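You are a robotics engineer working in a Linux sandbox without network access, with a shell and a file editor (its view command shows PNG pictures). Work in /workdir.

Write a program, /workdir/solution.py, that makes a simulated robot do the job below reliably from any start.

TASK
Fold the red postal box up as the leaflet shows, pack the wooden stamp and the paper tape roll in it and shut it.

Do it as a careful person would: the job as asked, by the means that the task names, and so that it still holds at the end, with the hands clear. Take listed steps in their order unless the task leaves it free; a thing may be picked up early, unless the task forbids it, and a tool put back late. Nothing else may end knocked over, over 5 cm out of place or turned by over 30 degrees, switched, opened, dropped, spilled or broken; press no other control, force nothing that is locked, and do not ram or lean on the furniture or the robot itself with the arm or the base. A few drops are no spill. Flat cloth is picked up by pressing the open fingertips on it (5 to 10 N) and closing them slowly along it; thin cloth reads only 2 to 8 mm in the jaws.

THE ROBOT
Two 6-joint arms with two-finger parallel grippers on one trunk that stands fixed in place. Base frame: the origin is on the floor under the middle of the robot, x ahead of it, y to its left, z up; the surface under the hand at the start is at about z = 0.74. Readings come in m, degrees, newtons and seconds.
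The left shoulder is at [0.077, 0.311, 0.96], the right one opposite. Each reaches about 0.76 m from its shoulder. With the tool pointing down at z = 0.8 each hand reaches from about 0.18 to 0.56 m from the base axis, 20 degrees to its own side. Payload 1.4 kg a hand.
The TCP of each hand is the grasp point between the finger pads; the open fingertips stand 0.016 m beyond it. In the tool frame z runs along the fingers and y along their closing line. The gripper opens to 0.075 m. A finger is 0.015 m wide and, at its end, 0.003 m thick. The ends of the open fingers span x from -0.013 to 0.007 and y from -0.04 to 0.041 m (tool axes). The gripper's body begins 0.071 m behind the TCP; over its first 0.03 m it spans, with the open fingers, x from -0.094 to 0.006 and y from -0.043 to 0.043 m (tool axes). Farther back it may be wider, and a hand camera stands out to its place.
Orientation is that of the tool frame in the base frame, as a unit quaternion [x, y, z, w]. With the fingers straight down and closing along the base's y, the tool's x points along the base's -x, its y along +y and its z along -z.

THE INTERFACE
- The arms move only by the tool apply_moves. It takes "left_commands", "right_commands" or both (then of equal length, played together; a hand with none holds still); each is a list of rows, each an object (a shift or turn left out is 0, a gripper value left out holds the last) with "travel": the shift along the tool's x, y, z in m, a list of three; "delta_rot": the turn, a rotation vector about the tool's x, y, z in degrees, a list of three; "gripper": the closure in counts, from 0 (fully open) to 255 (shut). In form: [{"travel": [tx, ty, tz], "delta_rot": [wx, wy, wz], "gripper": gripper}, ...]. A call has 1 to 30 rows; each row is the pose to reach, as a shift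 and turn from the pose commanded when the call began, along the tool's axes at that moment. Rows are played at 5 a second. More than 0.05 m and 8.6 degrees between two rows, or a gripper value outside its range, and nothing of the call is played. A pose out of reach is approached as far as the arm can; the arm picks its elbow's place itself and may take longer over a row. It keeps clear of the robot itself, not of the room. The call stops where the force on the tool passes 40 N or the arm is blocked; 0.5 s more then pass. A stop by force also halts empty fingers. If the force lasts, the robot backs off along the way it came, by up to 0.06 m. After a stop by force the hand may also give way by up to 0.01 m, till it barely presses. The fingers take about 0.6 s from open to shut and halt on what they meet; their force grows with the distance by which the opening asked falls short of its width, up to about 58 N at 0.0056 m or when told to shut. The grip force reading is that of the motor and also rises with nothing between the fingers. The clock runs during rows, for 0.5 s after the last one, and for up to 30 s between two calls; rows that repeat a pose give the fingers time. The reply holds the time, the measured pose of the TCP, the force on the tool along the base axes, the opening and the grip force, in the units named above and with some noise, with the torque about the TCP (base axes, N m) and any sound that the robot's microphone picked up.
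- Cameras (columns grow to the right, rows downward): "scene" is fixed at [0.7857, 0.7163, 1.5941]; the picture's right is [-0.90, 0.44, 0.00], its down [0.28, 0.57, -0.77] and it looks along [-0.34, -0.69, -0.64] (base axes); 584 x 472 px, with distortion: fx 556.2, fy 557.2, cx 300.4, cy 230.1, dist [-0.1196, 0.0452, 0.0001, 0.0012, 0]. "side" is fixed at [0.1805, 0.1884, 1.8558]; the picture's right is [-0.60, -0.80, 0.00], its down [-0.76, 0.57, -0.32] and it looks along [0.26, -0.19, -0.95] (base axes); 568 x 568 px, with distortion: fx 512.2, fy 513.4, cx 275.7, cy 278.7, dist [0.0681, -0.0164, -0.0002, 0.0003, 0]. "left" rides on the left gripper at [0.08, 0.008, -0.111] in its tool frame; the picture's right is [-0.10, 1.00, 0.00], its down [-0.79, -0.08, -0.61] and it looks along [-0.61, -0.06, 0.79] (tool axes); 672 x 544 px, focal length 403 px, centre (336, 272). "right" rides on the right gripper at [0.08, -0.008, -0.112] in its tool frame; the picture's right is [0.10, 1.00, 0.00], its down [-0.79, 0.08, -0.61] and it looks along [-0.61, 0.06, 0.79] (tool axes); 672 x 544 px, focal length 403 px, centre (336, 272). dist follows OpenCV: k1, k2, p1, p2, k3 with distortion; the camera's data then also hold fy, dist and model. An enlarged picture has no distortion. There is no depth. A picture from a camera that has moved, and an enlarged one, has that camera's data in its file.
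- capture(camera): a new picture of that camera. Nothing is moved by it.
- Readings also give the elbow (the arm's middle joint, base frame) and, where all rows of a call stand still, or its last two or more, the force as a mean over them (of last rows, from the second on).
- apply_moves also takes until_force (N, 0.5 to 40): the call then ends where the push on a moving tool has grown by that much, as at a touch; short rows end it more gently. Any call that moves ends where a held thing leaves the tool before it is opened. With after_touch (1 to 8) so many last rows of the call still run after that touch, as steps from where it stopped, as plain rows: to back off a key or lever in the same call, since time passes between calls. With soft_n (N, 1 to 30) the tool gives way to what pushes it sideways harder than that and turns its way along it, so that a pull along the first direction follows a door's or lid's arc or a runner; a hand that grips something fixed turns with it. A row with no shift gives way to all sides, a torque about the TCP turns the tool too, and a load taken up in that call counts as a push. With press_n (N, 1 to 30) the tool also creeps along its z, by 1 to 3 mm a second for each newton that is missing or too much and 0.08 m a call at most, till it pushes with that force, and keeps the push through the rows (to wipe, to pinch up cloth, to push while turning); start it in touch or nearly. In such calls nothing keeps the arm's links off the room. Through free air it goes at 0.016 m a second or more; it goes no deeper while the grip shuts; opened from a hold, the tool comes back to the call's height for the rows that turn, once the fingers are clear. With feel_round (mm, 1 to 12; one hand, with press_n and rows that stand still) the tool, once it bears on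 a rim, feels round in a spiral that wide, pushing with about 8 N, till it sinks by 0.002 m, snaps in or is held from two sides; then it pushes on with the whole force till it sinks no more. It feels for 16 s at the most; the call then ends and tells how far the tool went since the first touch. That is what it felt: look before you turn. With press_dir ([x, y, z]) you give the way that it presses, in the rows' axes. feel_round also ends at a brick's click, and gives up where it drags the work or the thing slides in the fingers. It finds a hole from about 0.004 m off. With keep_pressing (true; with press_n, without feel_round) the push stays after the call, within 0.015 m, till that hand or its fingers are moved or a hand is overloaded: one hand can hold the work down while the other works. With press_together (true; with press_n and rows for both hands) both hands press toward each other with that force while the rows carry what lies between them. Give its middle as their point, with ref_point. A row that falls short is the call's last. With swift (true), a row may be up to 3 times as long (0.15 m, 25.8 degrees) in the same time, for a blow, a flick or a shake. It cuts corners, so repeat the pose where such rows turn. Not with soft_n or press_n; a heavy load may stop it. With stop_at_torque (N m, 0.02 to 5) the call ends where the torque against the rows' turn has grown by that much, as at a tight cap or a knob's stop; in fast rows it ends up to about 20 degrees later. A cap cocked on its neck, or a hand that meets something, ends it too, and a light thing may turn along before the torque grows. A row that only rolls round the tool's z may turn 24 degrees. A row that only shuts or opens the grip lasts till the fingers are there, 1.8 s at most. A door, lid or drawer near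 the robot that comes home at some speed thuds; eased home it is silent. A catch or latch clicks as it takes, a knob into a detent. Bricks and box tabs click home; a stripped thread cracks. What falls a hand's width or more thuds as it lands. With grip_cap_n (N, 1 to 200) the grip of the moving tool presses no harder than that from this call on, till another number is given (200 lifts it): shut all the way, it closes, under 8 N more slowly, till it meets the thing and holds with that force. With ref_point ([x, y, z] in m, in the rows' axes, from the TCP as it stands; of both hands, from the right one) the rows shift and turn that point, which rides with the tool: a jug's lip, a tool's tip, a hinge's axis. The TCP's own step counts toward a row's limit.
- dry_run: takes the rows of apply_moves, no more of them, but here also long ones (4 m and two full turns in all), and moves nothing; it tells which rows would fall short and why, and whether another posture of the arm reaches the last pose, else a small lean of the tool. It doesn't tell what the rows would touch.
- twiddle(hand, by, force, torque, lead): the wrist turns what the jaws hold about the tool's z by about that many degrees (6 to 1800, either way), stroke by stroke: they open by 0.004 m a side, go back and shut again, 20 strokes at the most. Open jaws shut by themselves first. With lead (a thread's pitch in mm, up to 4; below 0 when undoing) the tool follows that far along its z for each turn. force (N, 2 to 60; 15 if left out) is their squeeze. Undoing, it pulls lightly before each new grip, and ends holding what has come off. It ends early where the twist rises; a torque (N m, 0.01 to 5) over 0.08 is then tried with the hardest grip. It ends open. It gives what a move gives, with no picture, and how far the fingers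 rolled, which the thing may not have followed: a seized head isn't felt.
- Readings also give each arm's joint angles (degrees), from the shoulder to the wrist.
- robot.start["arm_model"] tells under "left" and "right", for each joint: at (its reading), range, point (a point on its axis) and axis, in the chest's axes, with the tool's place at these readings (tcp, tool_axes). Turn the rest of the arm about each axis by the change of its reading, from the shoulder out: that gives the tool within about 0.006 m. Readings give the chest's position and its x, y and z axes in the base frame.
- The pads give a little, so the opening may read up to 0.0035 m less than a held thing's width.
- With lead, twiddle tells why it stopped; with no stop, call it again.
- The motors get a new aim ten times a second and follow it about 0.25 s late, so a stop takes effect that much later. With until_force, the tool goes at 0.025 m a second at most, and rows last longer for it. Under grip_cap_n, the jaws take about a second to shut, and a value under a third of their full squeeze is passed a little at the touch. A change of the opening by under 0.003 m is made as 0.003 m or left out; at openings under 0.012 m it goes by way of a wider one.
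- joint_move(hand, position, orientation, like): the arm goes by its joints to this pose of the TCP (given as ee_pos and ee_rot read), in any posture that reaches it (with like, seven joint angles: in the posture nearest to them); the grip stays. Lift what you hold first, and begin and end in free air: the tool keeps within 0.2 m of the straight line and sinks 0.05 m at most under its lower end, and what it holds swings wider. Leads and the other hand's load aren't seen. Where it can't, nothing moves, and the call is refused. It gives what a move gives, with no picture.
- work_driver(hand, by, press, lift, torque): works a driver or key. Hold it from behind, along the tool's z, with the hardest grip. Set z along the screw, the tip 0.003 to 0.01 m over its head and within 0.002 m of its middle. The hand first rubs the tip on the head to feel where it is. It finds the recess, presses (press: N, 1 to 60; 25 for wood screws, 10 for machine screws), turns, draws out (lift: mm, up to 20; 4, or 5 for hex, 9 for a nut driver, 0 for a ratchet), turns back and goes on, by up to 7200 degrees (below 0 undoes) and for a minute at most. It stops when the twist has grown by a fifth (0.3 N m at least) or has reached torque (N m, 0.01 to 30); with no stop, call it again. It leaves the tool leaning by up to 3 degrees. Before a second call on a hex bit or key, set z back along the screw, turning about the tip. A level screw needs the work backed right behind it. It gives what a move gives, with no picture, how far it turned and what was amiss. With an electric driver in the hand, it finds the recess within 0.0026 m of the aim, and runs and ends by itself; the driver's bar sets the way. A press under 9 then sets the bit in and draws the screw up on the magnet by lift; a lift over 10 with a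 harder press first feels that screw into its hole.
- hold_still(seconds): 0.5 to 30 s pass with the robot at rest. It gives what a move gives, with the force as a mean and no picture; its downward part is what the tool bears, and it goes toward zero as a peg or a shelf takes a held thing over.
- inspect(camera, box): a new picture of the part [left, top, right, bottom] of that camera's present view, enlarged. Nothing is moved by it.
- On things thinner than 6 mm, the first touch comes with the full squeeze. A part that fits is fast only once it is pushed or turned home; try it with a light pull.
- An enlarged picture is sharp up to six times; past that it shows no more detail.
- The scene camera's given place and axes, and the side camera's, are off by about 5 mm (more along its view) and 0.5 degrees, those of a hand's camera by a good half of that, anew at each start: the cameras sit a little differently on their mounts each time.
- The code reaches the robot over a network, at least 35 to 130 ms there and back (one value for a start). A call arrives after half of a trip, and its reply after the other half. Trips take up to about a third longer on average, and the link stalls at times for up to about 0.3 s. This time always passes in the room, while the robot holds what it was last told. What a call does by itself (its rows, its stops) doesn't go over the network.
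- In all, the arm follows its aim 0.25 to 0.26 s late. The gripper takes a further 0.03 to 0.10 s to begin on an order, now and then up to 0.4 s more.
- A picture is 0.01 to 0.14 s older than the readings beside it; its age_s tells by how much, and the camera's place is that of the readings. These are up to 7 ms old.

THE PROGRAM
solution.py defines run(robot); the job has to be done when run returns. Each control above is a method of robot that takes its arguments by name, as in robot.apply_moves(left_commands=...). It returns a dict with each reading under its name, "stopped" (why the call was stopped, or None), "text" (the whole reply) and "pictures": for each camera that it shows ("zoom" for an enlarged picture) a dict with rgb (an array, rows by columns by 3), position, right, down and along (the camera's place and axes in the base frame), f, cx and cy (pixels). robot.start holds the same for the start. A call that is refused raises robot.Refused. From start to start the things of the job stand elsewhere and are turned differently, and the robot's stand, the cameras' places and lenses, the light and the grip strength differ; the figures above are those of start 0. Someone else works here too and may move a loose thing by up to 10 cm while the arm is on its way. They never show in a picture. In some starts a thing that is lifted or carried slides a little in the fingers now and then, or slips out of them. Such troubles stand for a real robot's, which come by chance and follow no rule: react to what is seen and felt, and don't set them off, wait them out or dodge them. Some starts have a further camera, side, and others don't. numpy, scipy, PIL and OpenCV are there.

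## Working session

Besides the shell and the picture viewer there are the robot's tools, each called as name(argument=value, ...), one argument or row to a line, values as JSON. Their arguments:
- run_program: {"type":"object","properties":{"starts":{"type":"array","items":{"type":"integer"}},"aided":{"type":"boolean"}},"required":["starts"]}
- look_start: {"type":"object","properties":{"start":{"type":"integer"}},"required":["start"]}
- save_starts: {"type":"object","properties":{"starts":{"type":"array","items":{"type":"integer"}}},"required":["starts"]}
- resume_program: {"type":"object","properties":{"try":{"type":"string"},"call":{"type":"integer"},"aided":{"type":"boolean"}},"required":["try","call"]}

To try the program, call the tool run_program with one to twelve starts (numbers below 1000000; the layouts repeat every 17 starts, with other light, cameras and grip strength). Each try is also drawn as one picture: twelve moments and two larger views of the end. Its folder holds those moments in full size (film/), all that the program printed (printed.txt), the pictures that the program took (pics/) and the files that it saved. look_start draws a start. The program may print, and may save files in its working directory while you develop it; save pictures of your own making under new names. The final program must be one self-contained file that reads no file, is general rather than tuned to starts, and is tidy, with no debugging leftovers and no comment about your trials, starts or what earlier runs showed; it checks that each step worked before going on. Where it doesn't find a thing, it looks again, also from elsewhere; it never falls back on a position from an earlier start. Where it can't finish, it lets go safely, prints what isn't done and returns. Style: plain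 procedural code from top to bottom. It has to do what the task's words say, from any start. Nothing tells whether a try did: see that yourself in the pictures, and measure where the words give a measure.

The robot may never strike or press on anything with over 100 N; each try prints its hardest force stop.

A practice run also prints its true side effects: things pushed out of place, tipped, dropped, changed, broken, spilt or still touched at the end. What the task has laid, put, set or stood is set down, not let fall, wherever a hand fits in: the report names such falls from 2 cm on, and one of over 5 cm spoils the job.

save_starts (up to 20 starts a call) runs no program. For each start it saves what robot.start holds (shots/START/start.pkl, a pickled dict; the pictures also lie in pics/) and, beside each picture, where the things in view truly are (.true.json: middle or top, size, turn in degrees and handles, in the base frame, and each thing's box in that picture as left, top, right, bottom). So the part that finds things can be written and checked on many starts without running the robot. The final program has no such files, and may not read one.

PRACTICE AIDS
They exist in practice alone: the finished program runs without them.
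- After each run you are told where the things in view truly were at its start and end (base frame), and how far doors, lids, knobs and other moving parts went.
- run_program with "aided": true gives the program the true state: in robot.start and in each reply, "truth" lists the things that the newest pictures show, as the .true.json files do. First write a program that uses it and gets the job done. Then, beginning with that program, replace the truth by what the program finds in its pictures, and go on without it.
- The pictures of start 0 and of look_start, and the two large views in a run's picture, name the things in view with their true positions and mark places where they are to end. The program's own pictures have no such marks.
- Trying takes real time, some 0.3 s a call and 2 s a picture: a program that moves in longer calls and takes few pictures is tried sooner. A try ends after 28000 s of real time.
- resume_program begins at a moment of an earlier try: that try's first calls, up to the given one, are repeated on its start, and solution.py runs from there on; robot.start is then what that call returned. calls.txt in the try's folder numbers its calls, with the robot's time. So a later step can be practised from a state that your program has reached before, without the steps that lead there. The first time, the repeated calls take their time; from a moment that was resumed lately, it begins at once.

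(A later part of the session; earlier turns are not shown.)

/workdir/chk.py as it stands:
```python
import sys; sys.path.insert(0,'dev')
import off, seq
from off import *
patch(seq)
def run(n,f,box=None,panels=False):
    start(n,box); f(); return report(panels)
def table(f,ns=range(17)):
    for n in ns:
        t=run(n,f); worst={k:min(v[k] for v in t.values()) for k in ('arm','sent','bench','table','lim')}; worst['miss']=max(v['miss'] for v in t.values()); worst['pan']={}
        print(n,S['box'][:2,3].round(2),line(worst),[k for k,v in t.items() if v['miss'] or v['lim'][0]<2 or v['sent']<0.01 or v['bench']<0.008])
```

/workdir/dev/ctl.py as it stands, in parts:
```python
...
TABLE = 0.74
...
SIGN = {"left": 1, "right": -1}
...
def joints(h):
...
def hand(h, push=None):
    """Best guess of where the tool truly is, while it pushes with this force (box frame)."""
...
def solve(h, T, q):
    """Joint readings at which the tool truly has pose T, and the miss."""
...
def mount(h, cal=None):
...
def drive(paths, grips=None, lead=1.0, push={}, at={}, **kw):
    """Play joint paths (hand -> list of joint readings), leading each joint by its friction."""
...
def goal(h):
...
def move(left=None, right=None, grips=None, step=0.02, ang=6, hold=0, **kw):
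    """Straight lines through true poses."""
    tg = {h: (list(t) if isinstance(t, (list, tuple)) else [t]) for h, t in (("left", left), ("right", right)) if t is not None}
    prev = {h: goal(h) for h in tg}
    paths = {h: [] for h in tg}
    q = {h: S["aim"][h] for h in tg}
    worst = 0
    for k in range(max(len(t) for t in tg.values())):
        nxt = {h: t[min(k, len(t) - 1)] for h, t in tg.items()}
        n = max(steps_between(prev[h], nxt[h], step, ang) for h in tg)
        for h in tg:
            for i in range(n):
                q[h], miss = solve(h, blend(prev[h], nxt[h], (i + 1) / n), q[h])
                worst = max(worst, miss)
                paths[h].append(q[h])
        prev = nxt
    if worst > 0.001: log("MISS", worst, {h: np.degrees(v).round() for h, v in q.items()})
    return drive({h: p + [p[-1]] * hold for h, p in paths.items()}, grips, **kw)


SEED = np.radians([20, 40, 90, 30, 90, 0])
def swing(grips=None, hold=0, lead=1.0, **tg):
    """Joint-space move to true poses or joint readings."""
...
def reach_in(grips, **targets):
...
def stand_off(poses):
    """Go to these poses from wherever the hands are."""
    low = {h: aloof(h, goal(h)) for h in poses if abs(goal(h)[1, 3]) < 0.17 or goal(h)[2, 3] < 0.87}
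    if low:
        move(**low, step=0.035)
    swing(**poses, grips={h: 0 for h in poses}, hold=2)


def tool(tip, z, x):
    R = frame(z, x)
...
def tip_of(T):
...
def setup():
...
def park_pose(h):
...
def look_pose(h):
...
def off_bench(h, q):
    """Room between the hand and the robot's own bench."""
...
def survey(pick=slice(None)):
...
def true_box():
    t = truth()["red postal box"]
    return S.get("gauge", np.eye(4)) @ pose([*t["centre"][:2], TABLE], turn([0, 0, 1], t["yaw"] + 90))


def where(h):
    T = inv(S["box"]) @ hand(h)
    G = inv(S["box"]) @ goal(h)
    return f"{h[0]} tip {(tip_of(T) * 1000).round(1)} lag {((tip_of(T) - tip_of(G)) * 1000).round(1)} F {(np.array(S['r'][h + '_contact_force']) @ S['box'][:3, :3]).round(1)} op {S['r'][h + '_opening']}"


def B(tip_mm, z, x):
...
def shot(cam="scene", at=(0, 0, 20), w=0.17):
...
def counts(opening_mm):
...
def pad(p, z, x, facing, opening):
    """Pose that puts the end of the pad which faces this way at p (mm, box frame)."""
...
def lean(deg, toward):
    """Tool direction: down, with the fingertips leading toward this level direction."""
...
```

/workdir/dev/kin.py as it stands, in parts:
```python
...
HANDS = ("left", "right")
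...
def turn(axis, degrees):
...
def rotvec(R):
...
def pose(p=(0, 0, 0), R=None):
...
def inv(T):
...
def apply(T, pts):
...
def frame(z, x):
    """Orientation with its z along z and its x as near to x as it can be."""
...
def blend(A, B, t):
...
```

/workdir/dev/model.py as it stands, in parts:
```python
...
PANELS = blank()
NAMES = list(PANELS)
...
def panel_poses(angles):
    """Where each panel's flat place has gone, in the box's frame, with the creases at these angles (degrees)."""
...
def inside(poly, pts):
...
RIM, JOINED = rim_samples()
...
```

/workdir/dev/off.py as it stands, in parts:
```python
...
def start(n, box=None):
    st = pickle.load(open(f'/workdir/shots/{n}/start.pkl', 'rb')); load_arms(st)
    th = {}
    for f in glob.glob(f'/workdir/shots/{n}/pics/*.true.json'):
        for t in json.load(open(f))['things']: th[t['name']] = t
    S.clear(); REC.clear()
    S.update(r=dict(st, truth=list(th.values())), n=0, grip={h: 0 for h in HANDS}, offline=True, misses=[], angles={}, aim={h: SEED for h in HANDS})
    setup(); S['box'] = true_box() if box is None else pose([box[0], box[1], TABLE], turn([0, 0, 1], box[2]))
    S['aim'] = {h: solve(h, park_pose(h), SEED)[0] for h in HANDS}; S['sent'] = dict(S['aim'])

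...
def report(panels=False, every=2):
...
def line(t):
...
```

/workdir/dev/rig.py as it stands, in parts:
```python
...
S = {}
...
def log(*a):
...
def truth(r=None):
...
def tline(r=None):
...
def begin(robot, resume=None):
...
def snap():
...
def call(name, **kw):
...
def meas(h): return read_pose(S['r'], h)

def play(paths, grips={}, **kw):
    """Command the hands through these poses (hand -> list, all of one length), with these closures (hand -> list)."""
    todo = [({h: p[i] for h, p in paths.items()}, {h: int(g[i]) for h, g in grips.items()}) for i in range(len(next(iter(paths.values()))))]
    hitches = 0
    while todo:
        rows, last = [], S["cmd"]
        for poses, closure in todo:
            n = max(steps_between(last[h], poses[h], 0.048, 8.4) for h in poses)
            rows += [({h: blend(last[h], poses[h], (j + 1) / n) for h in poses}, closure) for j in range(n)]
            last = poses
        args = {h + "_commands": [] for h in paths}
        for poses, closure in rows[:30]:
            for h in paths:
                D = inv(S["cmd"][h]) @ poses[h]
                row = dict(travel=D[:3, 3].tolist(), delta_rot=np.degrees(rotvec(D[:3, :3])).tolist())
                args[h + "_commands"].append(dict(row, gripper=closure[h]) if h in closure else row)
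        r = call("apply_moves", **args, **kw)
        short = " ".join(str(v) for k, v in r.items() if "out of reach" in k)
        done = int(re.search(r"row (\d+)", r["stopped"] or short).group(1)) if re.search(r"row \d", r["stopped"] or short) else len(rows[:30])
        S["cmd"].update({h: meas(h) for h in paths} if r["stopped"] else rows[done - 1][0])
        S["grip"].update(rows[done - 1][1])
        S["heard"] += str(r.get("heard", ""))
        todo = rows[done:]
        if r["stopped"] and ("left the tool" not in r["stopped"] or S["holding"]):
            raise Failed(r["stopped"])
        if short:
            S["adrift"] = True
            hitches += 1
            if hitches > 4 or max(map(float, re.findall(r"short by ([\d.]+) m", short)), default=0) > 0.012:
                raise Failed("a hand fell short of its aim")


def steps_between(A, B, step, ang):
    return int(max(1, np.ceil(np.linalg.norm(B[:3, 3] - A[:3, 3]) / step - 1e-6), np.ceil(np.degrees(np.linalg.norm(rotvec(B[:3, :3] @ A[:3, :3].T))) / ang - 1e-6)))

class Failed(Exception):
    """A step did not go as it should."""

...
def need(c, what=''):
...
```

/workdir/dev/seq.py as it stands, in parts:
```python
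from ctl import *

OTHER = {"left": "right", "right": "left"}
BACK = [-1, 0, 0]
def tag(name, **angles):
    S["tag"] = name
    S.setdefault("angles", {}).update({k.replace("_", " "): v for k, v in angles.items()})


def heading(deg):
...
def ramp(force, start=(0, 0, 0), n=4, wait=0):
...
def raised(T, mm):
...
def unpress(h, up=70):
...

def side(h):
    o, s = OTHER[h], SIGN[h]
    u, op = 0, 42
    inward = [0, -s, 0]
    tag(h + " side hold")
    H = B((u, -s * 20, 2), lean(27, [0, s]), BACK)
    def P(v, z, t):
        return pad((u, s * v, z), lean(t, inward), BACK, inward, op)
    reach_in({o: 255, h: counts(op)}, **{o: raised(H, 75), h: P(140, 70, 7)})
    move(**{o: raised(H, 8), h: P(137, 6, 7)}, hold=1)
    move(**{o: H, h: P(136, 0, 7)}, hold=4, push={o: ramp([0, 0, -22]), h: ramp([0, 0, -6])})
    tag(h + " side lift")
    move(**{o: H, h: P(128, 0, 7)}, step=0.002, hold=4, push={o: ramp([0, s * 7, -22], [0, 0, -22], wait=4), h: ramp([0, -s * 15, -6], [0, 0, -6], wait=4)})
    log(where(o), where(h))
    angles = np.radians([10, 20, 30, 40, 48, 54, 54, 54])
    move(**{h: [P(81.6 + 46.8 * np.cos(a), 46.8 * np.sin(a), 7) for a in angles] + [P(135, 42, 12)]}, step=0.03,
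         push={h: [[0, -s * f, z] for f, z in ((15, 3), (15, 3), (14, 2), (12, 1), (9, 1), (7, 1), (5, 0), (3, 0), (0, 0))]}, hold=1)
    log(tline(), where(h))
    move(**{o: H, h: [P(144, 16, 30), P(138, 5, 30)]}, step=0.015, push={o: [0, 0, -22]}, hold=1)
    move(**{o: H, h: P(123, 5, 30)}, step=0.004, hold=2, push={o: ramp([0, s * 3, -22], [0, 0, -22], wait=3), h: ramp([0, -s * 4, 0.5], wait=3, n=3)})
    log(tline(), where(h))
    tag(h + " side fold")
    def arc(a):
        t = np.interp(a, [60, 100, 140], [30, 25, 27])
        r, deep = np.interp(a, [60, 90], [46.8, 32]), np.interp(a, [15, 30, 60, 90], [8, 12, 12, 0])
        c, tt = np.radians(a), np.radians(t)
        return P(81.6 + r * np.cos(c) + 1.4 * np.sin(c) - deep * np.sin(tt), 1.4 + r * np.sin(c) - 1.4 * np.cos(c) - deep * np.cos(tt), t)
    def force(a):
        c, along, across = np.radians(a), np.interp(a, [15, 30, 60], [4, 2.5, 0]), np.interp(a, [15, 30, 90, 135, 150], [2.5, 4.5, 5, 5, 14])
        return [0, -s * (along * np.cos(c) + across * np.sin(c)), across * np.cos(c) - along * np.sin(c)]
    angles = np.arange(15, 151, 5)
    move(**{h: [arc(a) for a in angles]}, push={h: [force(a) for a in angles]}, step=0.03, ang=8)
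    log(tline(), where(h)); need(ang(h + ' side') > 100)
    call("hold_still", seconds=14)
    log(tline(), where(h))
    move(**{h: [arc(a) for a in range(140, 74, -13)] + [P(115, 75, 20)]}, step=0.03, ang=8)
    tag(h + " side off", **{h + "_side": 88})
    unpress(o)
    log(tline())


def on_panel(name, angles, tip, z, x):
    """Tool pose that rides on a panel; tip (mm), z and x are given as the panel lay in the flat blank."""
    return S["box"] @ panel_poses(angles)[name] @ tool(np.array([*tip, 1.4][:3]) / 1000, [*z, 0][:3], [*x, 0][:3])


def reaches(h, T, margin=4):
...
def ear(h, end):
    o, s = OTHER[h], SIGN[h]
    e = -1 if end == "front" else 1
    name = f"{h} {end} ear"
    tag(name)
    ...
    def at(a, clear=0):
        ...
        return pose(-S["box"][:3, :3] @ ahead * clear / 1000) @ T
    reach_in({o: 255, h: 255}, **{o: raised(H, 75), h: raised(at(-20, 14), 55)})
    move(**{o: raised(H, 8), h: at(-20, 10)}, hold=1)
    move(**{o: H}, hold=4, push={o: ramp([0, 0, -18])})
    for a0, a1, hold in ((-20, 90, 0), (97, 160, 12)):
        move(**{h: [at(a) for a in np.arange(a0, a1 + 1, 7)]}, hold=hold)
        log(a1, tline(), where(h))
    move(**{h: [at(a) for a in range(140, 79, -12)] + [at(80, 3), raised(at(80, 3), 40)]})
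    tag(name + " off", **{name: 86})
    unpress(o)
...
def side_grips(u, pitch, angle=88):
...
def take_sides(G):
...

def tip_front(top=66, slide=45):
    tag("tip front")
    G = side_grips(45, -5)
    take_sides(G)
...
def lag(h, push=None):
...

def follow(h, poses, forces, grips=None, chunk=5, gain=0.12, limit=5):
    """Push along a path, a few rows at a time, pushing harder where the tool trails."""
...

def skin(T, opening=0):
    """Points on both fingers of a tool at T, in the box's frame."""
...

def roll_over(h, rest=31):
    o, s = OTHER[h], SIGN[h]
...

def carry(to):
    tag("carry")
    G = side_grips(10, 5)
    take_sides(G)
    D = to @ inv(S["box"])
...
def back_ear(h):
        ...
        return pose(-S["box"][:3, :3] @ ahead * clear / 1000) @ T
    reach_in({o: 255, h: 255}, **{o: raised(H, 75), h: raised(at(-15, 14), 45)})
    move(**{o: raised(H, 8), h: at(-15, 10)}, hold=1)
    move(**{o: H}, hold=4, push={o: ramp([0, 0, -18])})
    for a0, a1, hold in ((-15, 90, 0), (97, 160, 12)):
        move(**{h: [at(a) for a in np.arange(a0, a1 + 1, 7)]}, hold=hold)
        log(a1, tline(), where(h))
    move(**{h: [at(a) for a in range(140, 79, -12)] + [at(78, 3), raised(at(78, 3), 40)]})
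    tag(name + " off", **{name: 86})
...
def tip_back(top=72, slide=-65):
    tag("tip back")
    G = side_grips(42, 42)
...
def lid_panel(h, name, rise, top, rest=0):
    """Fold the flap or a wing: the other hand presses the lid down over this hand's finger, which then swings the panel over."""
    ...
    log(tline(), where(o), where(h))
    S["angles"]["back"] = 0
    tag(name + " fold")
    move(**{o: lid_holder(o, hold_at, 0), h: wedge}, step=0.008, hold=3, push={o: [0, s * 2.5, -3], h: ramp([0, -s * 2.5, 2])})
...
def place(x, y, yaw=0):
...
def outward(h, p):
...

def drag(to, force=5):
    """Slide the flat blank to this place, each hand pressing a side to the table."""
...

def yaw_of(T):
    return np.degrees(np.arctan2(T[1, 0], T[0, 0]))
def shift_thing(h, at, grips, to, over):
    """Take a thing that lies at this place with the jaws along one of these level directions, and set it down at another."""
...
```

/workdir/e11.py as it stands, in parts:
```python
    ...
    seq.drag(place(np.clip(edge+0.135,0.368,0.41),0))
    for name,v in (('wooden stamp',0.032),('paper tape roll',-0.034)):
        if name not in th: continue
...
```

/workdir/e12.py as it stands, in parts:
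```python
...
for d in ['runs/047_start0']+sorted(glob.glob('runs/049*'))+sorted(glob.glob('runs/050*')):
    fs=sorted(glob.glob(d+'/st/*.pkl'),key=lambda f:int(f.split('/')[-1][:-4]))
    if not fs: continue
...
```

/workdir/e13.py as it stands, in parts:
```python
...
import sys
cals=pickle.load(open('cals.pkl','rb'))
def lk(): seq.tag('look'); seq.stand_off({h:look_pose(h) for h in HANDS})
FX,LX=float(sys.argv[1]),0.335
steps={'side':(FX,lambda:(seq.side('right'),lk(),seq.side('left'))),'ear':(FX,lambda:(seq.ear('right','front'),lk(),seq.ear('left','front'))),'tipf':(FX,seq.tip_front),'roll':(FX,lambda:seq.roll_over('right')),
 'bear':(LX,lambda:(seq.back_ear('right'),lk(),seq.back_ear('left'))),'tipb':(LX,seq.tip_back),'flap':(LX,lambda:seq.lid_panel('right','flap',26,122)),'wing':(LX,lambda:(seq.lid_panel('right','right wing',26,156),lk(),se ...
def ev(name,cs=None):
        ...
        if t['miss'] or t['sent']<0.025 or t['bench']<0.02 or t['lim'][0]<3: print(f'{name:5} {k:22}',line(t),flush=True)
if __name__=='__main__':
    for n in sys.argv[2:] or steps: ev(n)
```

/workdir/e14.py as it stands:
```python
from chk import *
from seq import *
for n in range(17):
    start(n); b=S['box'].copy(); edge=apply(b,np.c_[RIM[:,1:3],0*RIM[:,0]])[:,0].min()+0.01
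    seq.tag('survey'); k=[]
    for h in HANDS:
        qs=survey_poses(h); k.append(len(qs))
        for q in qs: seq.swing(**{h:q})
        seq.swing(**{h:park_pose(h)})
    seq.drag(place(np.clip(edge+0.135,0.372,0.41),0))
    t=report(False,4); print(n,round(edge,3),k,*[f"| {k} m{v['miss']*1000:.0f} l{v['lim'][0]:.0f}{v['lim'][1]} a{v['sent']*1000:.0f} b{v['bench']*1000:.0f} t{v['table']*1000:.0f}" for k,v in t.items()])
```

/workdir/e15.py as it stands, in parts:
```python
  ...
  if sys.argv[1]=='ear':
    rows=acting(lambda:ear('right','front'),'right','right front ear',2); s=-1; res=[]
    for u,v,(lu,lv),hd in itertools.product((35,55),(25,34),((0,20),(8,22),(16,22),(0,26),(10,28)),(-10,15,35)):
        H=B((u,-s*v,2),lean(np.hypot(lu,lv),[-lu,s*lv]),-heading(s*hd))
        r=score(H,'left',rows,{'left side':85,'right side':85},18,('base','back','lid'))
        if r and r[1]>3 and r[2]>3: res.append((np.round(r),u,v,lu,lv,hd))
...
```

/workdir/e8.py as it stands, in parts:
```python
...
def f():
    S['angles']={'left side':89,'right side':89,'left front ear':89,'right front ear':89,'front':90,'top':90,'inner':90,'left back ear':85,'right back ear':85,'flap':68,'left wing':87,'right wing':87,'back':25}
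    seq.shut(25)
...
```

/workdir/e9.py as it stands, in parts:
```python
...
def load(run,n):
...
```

View /workdir/pics/a.png

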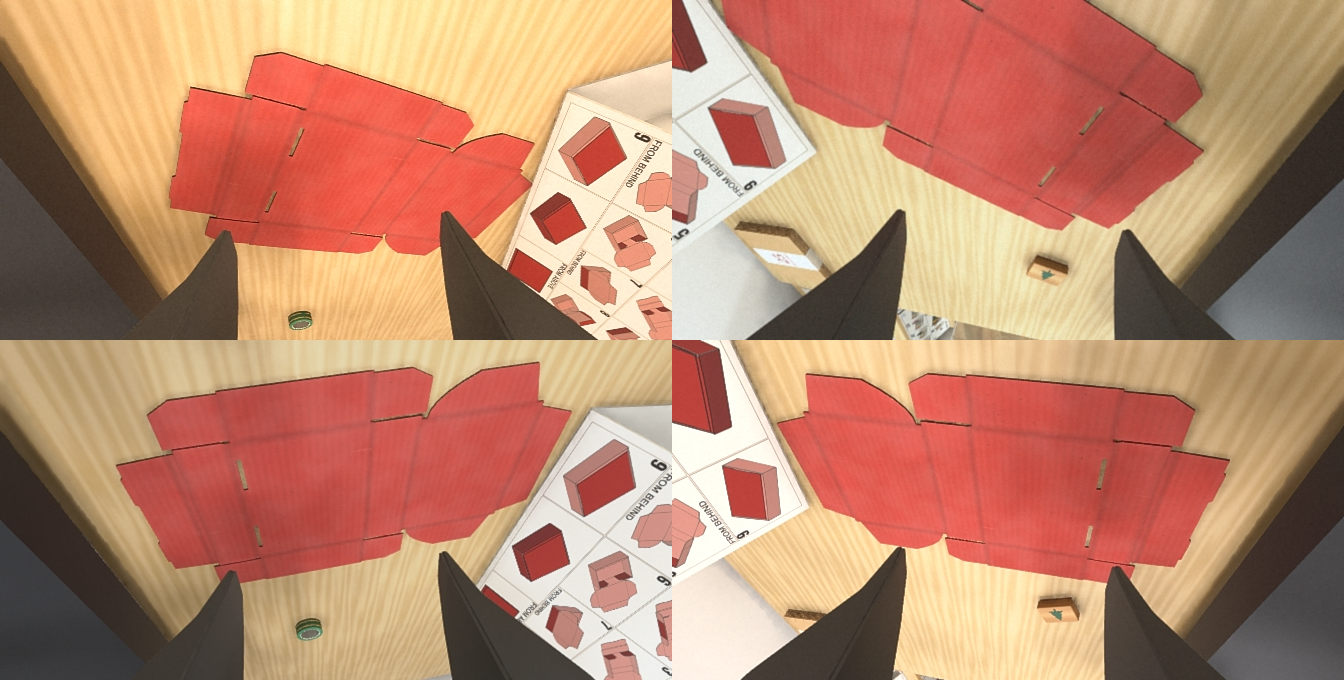

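```bash
cd /workdir; python3 - <<'E'
import pickle,numpy as np
for n in range(142,148):
    s=pickle.load(open(f'runs/050_start5/st/{n}.pkl','rb'))['S']; r=s['r']
    print(n,r['left_ee_pos'],r['left_contact_force'],s['cmd']['left'][:3,3].round(4),r['right_opening'],r['right_grip_force'],r.get('stopped'))
r=pickle.load(open(f'runs/050_start5/st/145.pkl','rb'))['S']['r']; print({k:v for k,v in r.items() if 'stop' in k})
E
sed -n 143,149p runs/050_start5/calls.txt; grep -h "STOPPED" runs/*/log.txt | sed 's/^\[[0-9]*\] //; s/row [0-9]*//' | sort | uniq -c | sort -rn | head
```

```text
142 [0.4179, 0.0506, 0.7565] [2.6, 0.0, 19.9] [0.3654 0.0981 0.694 ] 0.0311 0.5 None
143 [0.4179, 0.0507, 0.7564] [2.1, -0.3, 21.3] [0.3654 0.0981 0.694 ] 0.0288 2.5 None
144 [0.4233, 0.0456, 0.7655] [0.2, -0.2, 1.4] [0.3654 0.0981 0.694 ] 0.0204 6.6 stopped in row 3 (right hand): the held thing left the tool; the commanded pose is now the measured one
145 [0.4241, 0.0468, 0.7646] [-0.9, 0.5, 0.6] [0.3654 0.0981 0.694 ] 0.0269 1.3 None
146 [0.4246, 0.0466, 0.7646] [-0.9, 1.2, 1.2] [0.3654 0.0981 0.694 ] 0.0112 53.0 None
147 [0.4237, 0.0462, 0.7646] [0.7, -0.5, 2.1] [0.3654 0.0981 0.694 ] 0.0115 13.9 None
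{'stopped': None}
143 297.3 s apply_moves
144 298.9 s apply_moves
145 302.0 s apply_moves
146 304.8 s apply_moves
147 306.1 s apply_moves
148 307.5 s apply_moves
149 309.1 s apply_moves
      1 STOPPED stopped in  (right hand): the held thing left the tool; the commanded pose is now the
      1 STOPPED stopped in  (right hand): the force on the tool passed its limit at 46 N (the readings are from after the stop); the commanded pose is now the measured one
      1 STOPPED stopped in  (right hand): the force on the tool passed its limit at 40 N (the reading
      1 STOPPED stopped in  (right hand): the arm was blocked; the commanded pose is now the measured
      1 STOPPED stopped in  (left hand): the held thing left the tool; the commanded pose is now the 
      1 STOPPED stopped in  (left hand): the force on the tool passed its limit at 49 N (the readings
      1 STOPPED stopped in  (left hand): the force on the tool passed its limit at 45 N (the readings
      1 STOPPED stopped in  (left hand): the force on the tool passed its limit at 40 N (the readings
```

```bash
cd /workdir; python3 - <<'E'
import glob,pickle,numpy as np
cals=pickle.load(open('cals.pkl','rb'))[:3]
for d in sorted(glob.glob('runs/051*')):
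    if d.endswith(('29','16')): continue
    f=sorted(glob.glob(d+'/st/*.pkl'),key=lambda f:int(f.split('/')[-1][:-4]))[-1]
    cals.append(pickle.load(open(f,'rb'))['S']['cal'])
pickle.dump(cals,open('cals.pkl','wb')); print(len(cals))
s=open('dev/seq.py').read()
s=s.replace('''def tip_front(top=66, slide=45):
    tag("tip front")
    G = side_grips(45, -5)''','''def tip_front(top=66, slide=45, u=45, pitch=-5):
    tag("tip front")
    G = side_grips(u, pitch)''')
open('dev/seq.py','w').write(s)
E
cat > e18.py <<'E'
from e13 import *
def ev2(x,f,cs=cals):
    tot=None
    for c in cs:
        start(0,(x,0,0)); S['cal']=c; lk(); REC.clear(); f(); lk()
        for k,t in report(False,every=4).items():
            if k=='look': t['lim']=(99,'')
            tot=tot or t
            for q in ('arm','sent','bench','table','lim'): tot[q]=min(tot[q],t[q])
            tot['miss']=max(tot['miss'],t['miss'])
    return line(tot)
if __name__=='__main__':
  for u,p,sl in ((45,-5,45),(30,-5,45),(15,-5,45),(30,2,45),(15,-5,65),(0,-5,65),(0,-10,55)):
    print(u,p,sl,ev2(float(sys.argv[1]),lambda:seq.tip_front(66,sl,u,p),cals[1::2]),flush=True)
E
python3 e18.py 0.378 > /tmp/a.txt & python3 e18.py 0.39; wait; cat /tmp/a.txt
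```

```text
7
45 -5 45 miss   0 lim   6r4 arm  30/ 30 bench  30 table  73 
30 -5 45 miss   0 lim   9r4 arm  28/ 28 bench  24 table  59 
15 -5 45 miss   0 lim  12r4 arm  25/ 25 bench  18 table  45 
30 2 45 miss   0 lim   9l3 arm  29/ 30 bench  27 table  38 
15 -5 65 miss   0 lim  12r4 arm  28/ 28 bench  34 table  45 
0 -5 65 miss   0 lim  14r4 arm  25/ 26 bench  27 table  31 
0 -10 55 miss   0 lim   7r4 arm  24/ 24 bench  21 table  47 
45 -5 45 miss   0 lim   8r4 arm  27/ 27 bench  19 table  73 
30 -5 45 miss   0 lim  11r4 arm  25/ 25 bench  13 table  59 
15 -5 45 miss   0 lim  11l3 arm  22/ 22 bench   7 table  45 
30 2 45 miss   0 lim   8l3 arm  26/ 27 bench  15 table  38 
15 -5 65 miss   0 lim  13r4 arm  25/ 25 bench  23 table  45 
0 -5 65 miss   0 lim  12l3 arm  22/ 22 bench  15 table  31 
0 -10 55 miss   0 lim   9r4 arm  21/ 21 bench   9 table  47 
```

```bash
cd /workdir; python3 - <<'E'
s=open('dev/rig.py').read()
a=s.index('def play('); b=s.index('def steps_between')
s=s[:a]+'''def play(paths, grips={}, **kw):
    """Command the hands through these poses (hand -> list, all of one length), with these closures (hand -> list)."""
    todo = [({**S["cmd"], **{h: p[i] for h, p in paths.items()}}, {h: int(g[i]) for h, g in grips.items()})
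            for i in range(len(next(iter(paths.values()))))]
    movers, hitches = list(paths), 0
    while todo:
        rows, last = [], S["cmd"]
        for poses, closure in todo:
            n = max(steps_between(last[h], poses[h], 0.048, 8.4) for h in HANDS)
            rows += [({h: blend(last[h], poses[h], (j + 1) / n) for h in HANDS}, closure) for j in range(n)]
            last = poses
        args = {h + "_commands": [] for h in movers}
        for poses, closure in rows[:30]:
            for h in movers:
                D = inv(S["cmd"][h]) @ poses[h]
                row = dict(travel=D[:3, 3].tolist(), delta_rot=np.degrees(rotvec(D[:3, :3])).tolist())
                args[h + "_commands"].append(dict(row, gripper=closure[h]) if h in closure else row)
        r = call("apply_moves", **args, **kw)
        short = " ".join(str(v) for k, v in r.items() if "out of reach" in k)
        row = re.search(r"row (\\d+)", r["stopped"] or short)
        done = int(row.group(1)) if row else len(rows[:30])
        S["cmd"] = {h: meas(h) for h in HANDS} if r["stopped"] else dict(rows[done - 1][0])
        S["grip"].update(rows[done - 1][1])
        S["heard"] += str(r.get("heard", ""))
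        todo = rows[done:]
        if r["stopped"] or short:
            S["adrift"] = True
            hitches += 1
        if r["stopped"]:
            if "left the tool" not in r["stopped"] or S["holding"]:
                raise Failed(r["stopped"])
            movers, todo = HANDS, rows[done - 1:]
        if hitches > 4 or max(map(float, re.findall(r"short by ([\\d.]+) m", short)), default=0) > 0.008:
            raise Failed("a hand fell short of its aim")


'''+s[b:]
open('dev/rig.py','w').write(s)

s=open('dev/seq.py').read()
s=s.replace('''    S.setdefault("angles", {}).update({k.replace("_", " "): v for k, v in angles.items()})''','''    if S.get("offline"): S["angles"].update({k.replace("_", " "): v for k, v in angles.items()})''')
s=s.replace('''    S["angles"]["back"] = 0
''','')
s=s.replace('tag(name + " fold")','tag(name + " fold", back=0)')
# side
a=s.index('def side(h):'); b=s.index('def on_panel')
s=s[:a]+'''def side(h):
    """Lift a side by its edge, get a finger under it and fold it well past upright."""
    o, s = OTHER[h], SIGN[h]
    rest = S["angles"].get(h + " side", 0)
    inward, op = [0, -s, 0], 42
    tag(h + " side hold")
    H = B((0, -s * 20, 2), lean(27, [0, s]), BACK)
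    def P(v, z, t):
        return pad((0, s * v, z), lean(t, inward), BACK, inward, op)
    def arc(a, out=0):
        t = np.interp(a, [60, 100, 140], [30, 25, 27])
        r, deep = np.interp(a, [60, 90], [46.8, 32]), np.interp(a, [15, 30, 60, 90], [8, 12, 12, 0])
        c, tt = np.radians(a), np.radians(t)
        return P(out + 81.6 + r * np.cos(c) + 1.4 * np.sin(c) - deep * np.sin(tt), 1.4 + r * np.sin(c) - 1.4 * np.cos(c) - deep * np.cos(tt), t)
    def force(a):
        c, along, across = np.radians(a), np.interp(a, [15, 30, 60], [4, 2.5, 0]), np.interp(a, [15, 30, 90, 135, 150], [2.5, 4.5, 5, 5, 14])
        return [0, -s * (along * np.cos(c) + across * np.sin(c)), across * np.cos(c) - along * np.sin(c)]
    first = max(15, rest - 4)
    start = P(137, 6, 7) if rest < 11 else arc(first, 15)
    reach_in({o: 255, h: counts(op)}, **{o: raised(H, 75), h: raised(start, 64)})
    move(**{o: raised(H, 8), h: start}, hold=1)
    if rest < 11:
        move(**{o: H, h: P(136, 0, 7)}, hold=4, push={o: ramp([0, 0, -22]), h: ramp([0, 0, -6])})
        tag(h + " side lift")
        move(**{o: H, h: P(128, 0, 7)}, step=0.002, hold=4,
             push={o: ramp([0, s * 7, -22], [0, 0, -22], wait=4), h: ramp([0, -s * 15, -6], [0, 0, -6], wait=4)})
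        log(where(o), where(h))
        edge = [P(81.6 + 46.8 * np.cos(a), 46.8 * np.sin(a), 7) for a in np.radians([10, 20, 30, 40, 48, 54, 54, 54])]
        forces = [[0, -s * f, z] for f, z in ((15, 3), (15, 3), (14, 2), (12, 1), (9, 1), (7, 1), (5, 0), (3, 0), (0, 0))]
        move(**{h: edge + [P(135, 42, 12)]}, step=0.03, push={h: forces}, hold=1)
        log(tline(), where(h))
        move(**{o: H, h: [P(144, 16, 30), P(138, 5, 30)]}, step=0.015, push={o: [0, 0, -22]}, hold=1)
    else:
        move(**{o: H}, hold=4, push={o: ramp([0, 0, -22])})
    move(**{o: H, h: arc(first)}, step=0.004, hold=2,
         push={o: ramp([0, s * 3, -22], [0, 0, -22], wait=3), h: ramp([0, -s * 4, 0.5], wait=3, n=3)})
    log(tline(), where(h))
    tag(h + " side fold")
    angles = np.linspace(first, 150, int((150 - first) / 5) + 1)
    move(**{h: [arc(a) for a in angles]}, push={h: [force(a) for a in angles]}, step=0.03, ang=8)
    log(tline(), where(h))
    call("hold_still", seconds=14)
    log(tline(), where(h))
    move(**{h: [arc(a) for a in range(140, 74, -13)] + [P(115, 75, 20)]}, step=0.03, ang=8)
    tag(h + " side off", **{h + "_side": 88})
    unpress(o)


'''+s[b:]
# ears start from their rest
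s=s.replace('''    reach_in({o: 255, h: 255}, **{o: raised(H, 75), h: raised(at(-20, 14), 55)})
    move(**{o: raised(H, 8), h: at(-20, 10)}, hold=1)
    move(**{o: H}, hold=4, push={o: ramp([0, 0, -18])})
    for a0, a1, hold in ((-20, 90, 0), (97, 160, 12)):
        move(**{h: [at(a) for a in np.arange(a0, a1 + 1, 7)]}, hold=hold)
        log(a1, tline(), where(h))
''','''    first = S["angles"].get(name, 0) - 12
    reach_in({o: 255, h: 255}, **{o: raised(H, 75), h: raised(at(first, 14), 55)})
    move(**{o: raised(H, 8), h: at(first, 10)}, hold=1)
    move(**{o: H}, hold=4, push={o: ramp([0, 0, -18])})
    move(**{h: [at(a) for a in np.arange(160, first, -7)[::-1]]}, hold=12)
    log(tline(), where(h))
''')
s=s.replace('''    reach_in({o: 255, h: 255}, **{o: raised(H, 75), h: raised(at(-15, 14), 45)})
    move(**{o: raised(H, 8), h: at(-15, 10)}, hold=1)
    move(**{o: H}, hold=4, push={o: ramp([0, 0, -18])})
    for a0, a1, hold in ((-15, 90, 0), (97, 160, 12)):
        move(**{h: [at(a) for a in np.arange(a0, a1 + 1, 7)]}, hold=hold)
        log(a1, tline(), where(h))
''','''    first = S["angles"].get(name, 0) - 10
    reach_in({o: 255, h: 255}, **{o: raised(H, 75), h: raised(at(first, 14), 45)})
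    move(**{o: raised(H, 8), h: at(first, 10)}, hold=1)
    move(**{o: H}, hold=4, push={o: ramp([0, 0, -18])})
    move(**{h: [at(a) for a in np.arange(160, first, -7)[::-1]]}, hold=12)
    log(tline(), where(h))
''')
s=s.replace("def tip_front(top=66, slide=45, u=45, pitch=-5):","def tip_front(top=68, slide=52, u=36, pitch=-5):")
# follow + roll
a=s.index('def follow('); b=s.index('def skin(')
s=s[:a]+'''def follow(h, rows, chunk=3, gain=0.12, limit=3):
    """Push along rows of (pose, force, opening), a few at a time, harder where the tool trails; the path goes along if the held box creeps."""
    extra = np.zeros(3)
    for i in range(0, len(rows), chunk):
        poses, forces, openings = zip(*rows[i:i + chunk])
        move(**{h: [crept(OTHER[h]) @ T for T in poses]}, push={h: np.array(forces) + extra}, grips={h: [counts(op) for op in openings]}, step=0.05, ang=12)
        extra = np.clip(extra + gain * lag(h), -limit, limit)
        log(tline(), where(h), extra.round(1), on_card(h))


def pin(o, T, force):
    """Press the box down with this hand, and note where its fingertip stands."""
    move(**{o: T}, hold=4, push={o: ramp(force)})
    S["pinned"] = tip_of(hand(o))


def crept(o):
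    """How far the box has crept since this hand pinned it."""
    return pose((tip_of(hand(o)) - S["pinned"]) * [1, 1, 0])


def on_card(h):
    if S.get("offline"): return ""
    T = hand(h); op = S["r"][h + "_opening"]
    pts = apply(inv(true_box() @ panel_poses(true_angles())["inner"]) @ T, [[0, k * op / 2, 0.016] for k in (1, -1)])
    p = pts[np.argmin(np.abs(pts[:, 2]))] * 1000
    return f"r={-p[0] - 123.8:.0f} n={p[2]:.1f}"


'''+s[b:]
a=s.index('def roll_over('); b=s.index('def carry(')
s=s[:a]+'''def roll_over(h):
    """Raise the front wall, roll the inner wall over the ears and down, and press its tabs into the slots."""
    o, s = OTHER[h], SIGN[h]
    front, top, inner = (S["angles"].get(n, 0) for n in ("front", "top", "inner"))
    tag("front up")
    H = B((42, -s * 36, 2), lean(20, [0, s]), -heading(s * 10))
    def tip(a, b, c):
        slope = a + b + c
        tilt = np.interp(slope, [30, 60, 90, 185, 215], [0, 15, 20, 14, 0])
        inward = np.radians(max(slope, 99 - tilt))
        edge = spot("inner", dict(front=a, top=b, inner=c), (-170, s * 42, 0))
        return edge + 14 * np.array([np.cos(inward), 0, -np.sin(inward)]) + [np.interp(slope, [130, 180], [-2.2, 0]), 0, 1.5], tilt
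    def at(a, b, c, op):
        p, tilt = tip(a, b, c)
        R = turn([0, -1, 0], tilt) @ frame(lean(14, [0, -s]), [0, s, 0])
        return pad(p, R[:, 2], R[:, 0], [-1, 0, 0], op)
    def across(slope):
        return np.array([np.sin(np.radians(slope)), 0, np.cos(np.radians(slope))])
    start = pose(S["box"][:3, :3] @ (across(max(90, front + top + inner)) * -0.009)) @ at(front, top, inner, 0)
    reach_in({o: 255, h: 255}, **{o: raised(H, 75), h: raised(start, 55)})
    move(**{o: raised(H, 8), h: start}, hold=1)
    pin(o, H, [0, 0, -22])
    follow(h, [(at(a, top + 4, inner + 3, 0), 3 * across(a + (top + inner) / 2), 0) for a in np.linspace(front, 90, 10)], chunk=5)
    tag("front over", front=90)
    inner = max(inner, 10)
    tops = np.linspace(min(top + 12, 80), 86, 9)
    follow(h, [(at(90, b, inner, op), 5 * across(90 + b + inner) + [0.8, 0, 0], op) for b, op in zip(tops, np.linspace(12, 100, 9).clip(0, 72))])
    tag("front down", top=90)
    follow(h, [(at(90, 88, inner + 2, op), 6 * across(180 + inner) + [f, 0, 0], op)
               for f, op in zip((1, 1, 2, 3, 4), np.linspace(66, tip(90, 88, inner)[0][0] + 73, 5))], chunk=5)
    rows = []
    for c in np.linspace(inner + 8, 80, 9):
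        op = tip(90, 90, c)[0][0] + 72
        rows.append((at(90, 90, c, op), [3.5, 0, -1 - 7.5 * np.cos(np.radians(c))], op))
    follow(h, rows)
    tag("front bite", inner=90)
    E = crept(o) @ at(90, 90, 90, 9.5)
    move(**{h: E}, grips={h: 255}, push={h: [3, 0, -1]}, hold=5)
    log(tline(), where(h))
    need(0.008 < S["r"][h + "_opening"] < 0.016, "the inner wall is not in the jaws")
    tag("front click")
    move(**{h: E}, push={h: [1, 0, 0]}, grips={h: 255}, hold=3, grip_cap_n=10)
    T = crept(o) @ B((-64, -s * 62, 50), lean(27, [-8, s * 26]), -heading(-s * 10))
    unpress(o, 70)
    move(**{o: [pose(S["box"][:3, :3] @ [0.06, -s * 0.025, 0.03]) @ T, raised(T, 25), raised(T, 6)]}, hold=1)
    for f in (10, 20, 30):
        move(**{o: T}, push={o: [0, 0, -f]}, hold=5)
        log(f, tline(), S["heard"], where(o))
    move(**{h: goal(h)}, grips={h: counts(28)}, hold=4, grip_cap_n=200)
    unpress(o, 40)
    move(**{h: raised(goal(h), 80)}, hold=1)


'''+s[b:]
a=s.index('def drag('); b=s.index('def yaw_of')
s=s[:a]+'''def drag(to):
    """Slide the flat blank to this place, held lightly by its side edges between the two hands."""
    tag("drag")
    D = to @ inv(S["box"])
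    G = {}
    for h, s in SIGN.items():
        for u, ahead in itertools.product((35, 10, 55), (0, 12, 24, -10)):
            G[h] = B((u, s * 130.6, 0.5), lean(np.hypot(ahead, 17), [ahead, -s * 17]), BACK)
            if all(reaches(h, T, 8) and off_bench(h, solve(h, T, SEED)[0]) > 0.03 for T in (G[h], raised(G[h], 50), D @ G[h])):
                break
    def wide(h, out, up):
        return pose(S["box"][:3, :3] @ [0, SIGN[h] * out / 1000, up / 1000]) @ G[h]
    def squeeze(*forces):
        return {h: [[0, -SIGN[h] * inward, -down] for inward, down in forces] for h in HANDS}
    reach_in({h: 255 for h in HANDS}, **{h: wide(h, 9, 50) for h in HANDS})
    move(**{h: wide(h, 9, 5) for h in HANDS}, hold=1)
    move(**{h: wide(h, 8, 0) for h in HANDS}, push=squeeze((0, 1.5), (0, 3)), hold=2)
    move(**G, step=0.003, push=squeeze((1, 3), (2, 3), (3, 3), (4, 3), (5, 3), (6, 2.5), (6, 2), (6, 1)), hold=7)
    log(tline(), where("left"), where("right"))
    box, ends = S["box"], {h: D @ G[h] for h in HANDS}
    parts = np.linspace(0, 1, max(steps_between(G[h], ends[h], 0.01, 2.5) for h in HANDS) + 1)[1:]
    path = [blend(box, to, t) @ inv(box) for t in parts]
    move(**{h: [T @ G[h] for T in path] for h in HANDS}, push={h: [box[:3, :3].T @ T[:3, :3] @ box[:3, :3] @ [0, -SIGN[h] * 6, -1] for T in path] for h in HANDS}, hold=3)
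    S["box"], G = to, ends
    log(tline(), where("left"), where("right"))
    move(**G, push=squeeze((4, 0), (2, 0), (0, 0)), hold=2)
    move(**{h: [wide(h, 8, 4), wide(h, 12, 50)] for h in HANDS})


'''+s[b:]
s=s.replace("from ctl import *\n","from ctl import *\nimport itertools\n")
s=s.replace('''    G = side_grips(10, 5)
    take_sides(G)''','''    G = side_grips(10, 8)
    take_sides(G)''')
open('dev/seq.py','w').write(s)

s=open('dev/ctl.py').read()
s=s.replace('''def where(h):''','''TRUE_NAME = {n: {"front": "front wall", "top": "wall top", "inner": "inner wall", "back": "back wall", "flap": "lid flap"}.get(n, n.replace("wing", "lid wing")) for n in NAMES[1:]}


def true_angles():
    th = truth()
    S.setdefault("true", {}).update({n: th[t]["now"] for n, t in TRUE_NAME.items() if t in th})
    return dict(S["true"])


def let_go():
    """Open the hands a little and draw them back the way their fingers point."""
    S["holding"] = False
    for h in HANDS:
        S["aim"][h] = joints(h)
    opening = {h: counts(min(75, 1000 * S["r"][h + "_opening"] + 14)) if S["r"][h + "_opening"] > 0.0012 else 255 for h in HANDS}
    drive({h: [S["aim"][h]] * 4 for h in HANDS}, opening, lead=0, grip_cap_n=200)
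    move(**{h: [goal(h) @ pose([0, 0, -0.03]), pose([0, 0, 0.05]) @ goal(h) @ pose([0, 0, -0.04])] for h in HANDS if tip_of(goal(h))[2] < TABLE + 0.15})


def resync():
    """Tell both arms their poses outright, once a stop or a shortfall has left the commanded ones in doubt."""
    for h in HANDS:
        T, like = S["cmd"][h], np.insert(np.degrees(S["aim"][h]), 2, 0)
        call("joint_move", hand=h, position=T[:3, 3].tolist(), orientation=Rotation.from_matrix(T[:3, :3]).as_quat().tolist(), like=like.tolist())
        log("resync", h, (meas(h)[:3, 3] - T[:3, 3]) * 1000)
    S["adrift"] = False


def where(h):''')
s=s.replace('''    prev = {h: goal(h) for h in tg}
''','''    if not tg:
        return
    prev = {h: goal(h) for h in tg}
''')
s=s.replace('''    swing(**poses, grips={h: 0 for h in poses}, hold=2)
''','''    swing(**poses, grips={h: 0 for h in poses}, hold=2)
    if S["adrift"]:
        resync()
''')
open('dev/ctl.py','w').write(s)
s=open('dev/off.py').read()
s=s.replace("offline=True,","offline=True, adrift=False, heard='',")
open('dev/off.py','w').write(s)
E
cat > dev/aided.py <<'E'
from seq import *
import time
FRONT_X, LID_X = 0.384, 0.333
def thing(name):
    t=truth()[name]; G=S['gauge']
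    return apply(G,[*t['centre'][:2],TABLE]), t['yaw']+yaw_of(G)
def grips_of(name,yaw,h,at):
    if name=='wooden stamp': return [(heading(yaw),54),(heading(yaw+90),42)]
    return [(np.cross([0,0,1],outward(h,at)),44)]
def outline_gap(T,p):
    L=apply(inv(T),p)[:2]
    if any(inside(PANELS[n][3],L[None])[0] for n in NAMES): return 0
    return np.linalg.norm(RIM[:,1:3]-L,axis=1).min()
def look(name):
    tag('look')
    stand_off({h:look_pose(h) for h in HANDS})
    for h in HANDS: picture(h); true_angles()
    S['box']=true_box(); S['angles']=true_angles(); S['stage']=name
    log('LOOK',name,tline(),'t',S['r']['clock'],round(time.time()-S['t0']))
    pickle.dump(dict(name=name,angles=S['angles'],box=S['box'],pics={h:PICS[h] for h in HANDS},cams={h:hand(h)@mount(h) for h in HANDS},truth=truth(),gauge=S['gauge']),open(f"look_{S['n']:03d}.pkl",'wb'))
PICS={}
def picture(h,_p=picture):
    PICS[h]=_p(h); return PICS[h]
THINGS={'wooden stamp':34,'paper tape roll':22}
def regauge():
    S['gauge']=np.eye(4); S['gauge']=S['box']@inv(true_box()); log('gauge',(S['box'][:2,3]-truth()['red postal box']['centre'][:2])*1000,yaw_of(S['gauge']))
def off_by(to):
    D=inv(to)@S['box']
    return max(np.abs(D[:2,3]).max()/0.007,abs(yaw_of(D))/2.5)
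def attempt(f,*a):
    S['heard']=''
    try: f(*a)
    except Failed as e:
        log('FAILED',f.__name__,str(e)[:80]); shot(w=0.2); let_go()
    look(f.__name__+' '+' '.join(x for x in a if isinstance(x,str)))
def prepare():
    setup(); S['box']=true_box(); S['told']={}; S['angles']={}
    swing(left=park_pose('left'),right=park_pose('right'))
    shot(w=0.35)
    survey(slice(0,4)); regauge()
    S['edge']=apply(S['box'],np.c_[RIM[:,1:3],0*RIM[:,0]])[:,0].min()+0.01
    to=place(FRONT_X,0)
    path=[blend(S['box'],to,t) for t in np.linspace(0,1,6)]
    for name,r in THINGS.items():
      for _ in range(3):
        shot(w=0.35); at,yaw=thing(name)
        def free(p): return min(outline_gap(T,p) for T in path)>(r+30)/1000
        if free(at): break
        h='left' if at[1]>S['box'][1,3] else 'right'
        spot=min((np.array([x,SIGN[h]*y,TABLE]) for x in (0.33,0.37,0.41) for y in np.arange(0.22,0.42,0.02) if free([x,SIGN[h]*(y-0.015),TABLE])),key=lambda p:np.linalg.norm(p-at))
        log('aside',name,at,spot)
        try: shift_thing(h,at,grips_of(name,yaw,h,at),spot,14)
        except Failed as e: log('FAILED',str(e)[:50]); let_go()
        stand_off({h:park_pose(h)})
    for _ in range(3):
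        if off_by(to)>1.5: attempt(drag,to)
    stand_off({h:park_pose(h) for h in HANDS})
    survey(); regauge()
    look('flat')
def pack():
    for name,v in (('wooden stamp',0.032),('paper tape roll',-0.034)):
      for _ in range(3):
        shot(w=0.35); at,yaw=thing(name); h='left' if at[1]>0 else 'right'
        if np.abs(apply(inv(S['box']),at)[:2]).max()<0.065: break
        attempt(shift_thing,h,at,grips_of(name,yaw,h,at),apply(S['box'],[0.005,v,0.003]),58)
        log(truth().get(name))
def A(n): return S['angles'].get(n,0)
def until(done,x,f,*a,tries=3):
    for _ in range(tries):
        if done(): return
        if x and off_by(place(x,0))>1: attempt(carry,place(x,0))
        attempt(f,*a)
    need(done(),f.__name__)
def shut_x(): return np.clip(S['edge']+0.068,0.335,0.352)
STEPS=[('prepare',prepare),
 ('right side',lambda:until(lambda:A('right side')>81,0,side,'right')),('left side',lambda:until(lambda:A('left side')>81,0,side,'left')),
 ('right front ear',lambda:until(lambda:A('right front ear')>75,FRONT_X,ear,'right','front')),('left front ear',lambda:until(lambda:A('left front ear')>75,FRONT_X,ear,'left','front')),
 ('tip front',lambda:until(lambda:A('front')>22,FRONT_X,tip_front)),('roll',lambda:until(lambda:A('front')>84 and A('inner')>80,FRONT_X,roll_over,'right',tries=2)),
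 ('right back ear',lambda:until(lambda:A('right back ear')>75,LID_X,back_ear,'right')),('left back ear',lambda:until(lambda:A('left back ear')>75,LID_X,back_ear,'left')),
 ('tip back',lambda:until(lambda:A('back')>20,LID_X,tip_back)),('flap',lambda:until(lambda:A('flap')>48,LID_X,lambda:lid_panel('right','flap',A('back'),122,A('flap')),tries=2)),
 ('right wing',lambda:until(lambda:A('right wing')>83,LID_X,lambda:lid_panel('right','right wing',A('back'),156,A('right wing')),tries=2)),
 ('left wing',lambda:until(lambda:A('left wing')>83,LID_X,lambda:lid_panel('left','left wing',A('back'),156,A('left wing')),tries=2)),
 ('carry2',lambda:off_by(place(shut_x(),0))>1 and attempt(carry,place(shut_x(),0))),('pack',pack),('shut',lambda:attempt(shut,A('back')))]
def chain(robot,first='prepare',last='shut',resume=None):
    begin(robot,resume); S['t0']=time.time()
    names=[n for n,_ in STEPS]
    try:
        for n,f in STEPS[names.index(first):names.index(last)+1]:
            log('STEP',n); f()
    except Failed as e:
        log('GAVE UP',str(e)[:100]); shot(w=0.2)
    snap()
E
sed -i 's/seq.drag(place(np.clip(edge+0.135,0.372,0.41),0))/seq.drag(place(0.384,0))/; s/qs=survey_poses(h);/qs=survey_poses(h)[:4];/' e14.py
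sed -i "s/lambda:seq.roll_over('right')/lambda:(S['angles'].update(front=30),seq.roll_over('right'))/" e13.py
python3 e14.py > /tmp/a.txt 2>&1 & python3 e13.py 0.384 side roll ear; wait; cat /tmp/a.txt
```

```text
side  left side lift         miss   0 lim  42l4 arm  65/ 24 bench  83 table  44 
roll  front up               miss   0 lim  22r4 arm  62/ 71 bench   9 table  61 
roll  front click            miss   0 lim  37l4 arm  24/ 24 bench  50 table  61 
ear   right front ear        miss   0 lim  12l4 arm  34/ 25 bench  18 table  40 
ear   left front ear         miss   0 lim  10r4 arm  34/ 26 bench  11 table  37 
0 0.222 [4, 4] | survey m0 l10l3 a237 b44 t105 | drag m0 l24l4 a185 b122 t63
1 0.154 [4, 4] | survey m0 l12r3 a234 b29 t90 | drag m0 l26l4 a186 b75 t63
2 0.243 [4, 4] | survey m0 l9l3 a244 b51 t104 | drag m0 l17r4 a182 b108 t63
3 0.163 [4, 4] | survey m0 l20r4 a220 b35 t106 | drag m0 l22l4 a186 b61 t63
4 0.277 [4, 4] | survey m0 l14l4 a226 b81 t103 | drag m0 l21r4 a178 b110 t59
5 0.206 [4, 4] | survey m0 l5r3 a238 b35 t104 | drag m0 l22r4 a186 b107 t63
6 0.227 [4, 4] | survey m0 l6r3 a205 b35 t103 | drag m0 l17r4 a181 b112 t63
7 0.173 [4, 4] | survey m0 l6r3 a115 b40 t90 | drag m0 l21r4 a181 b57 t63
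8 0.193 [4, 4] | survey m0 l20r4 a228 b55 t106 | drag m0 l23l4 a186 b86 t63
9 0.275 [4, 4] | survey m0 l11r3 a221 b85 t103 | drag m0 l22l4 a181 b113 t59
10 0.221 [4, 4] | survey m0 l13r3 a225 b57 t105 | drag m0 l18r4 a183 b104 t63
11 0.197 [4, 4] | survey m0 l18r3 a180 b51 t106 | drag m0 l24l4 a186 b104 t63
12 0.207 [4, 4] | survey m0 l9l3 a62 b50 t106 | drag m0 l18r4 a180 b107 t63
13 0.272 [4, 4] | survey m0 l15l3 a237 b79 t104 | drag m0 l18l4 a179 b109 t63
14 0.134 [4, 4] | survey m0 l11l3 a224 b16 t90 | drag m0 l30r4 a186 b58 t63
15 0.282 [4, 4] | survey m0 l16r3 a187 b84 t103 | drag m0 l20r4 a176 b106 t59
16 0.208 [4, 4] | survey m0 l8r3 a143 b46 t90 | drag m0 l20r3 a183 b39 t53
```

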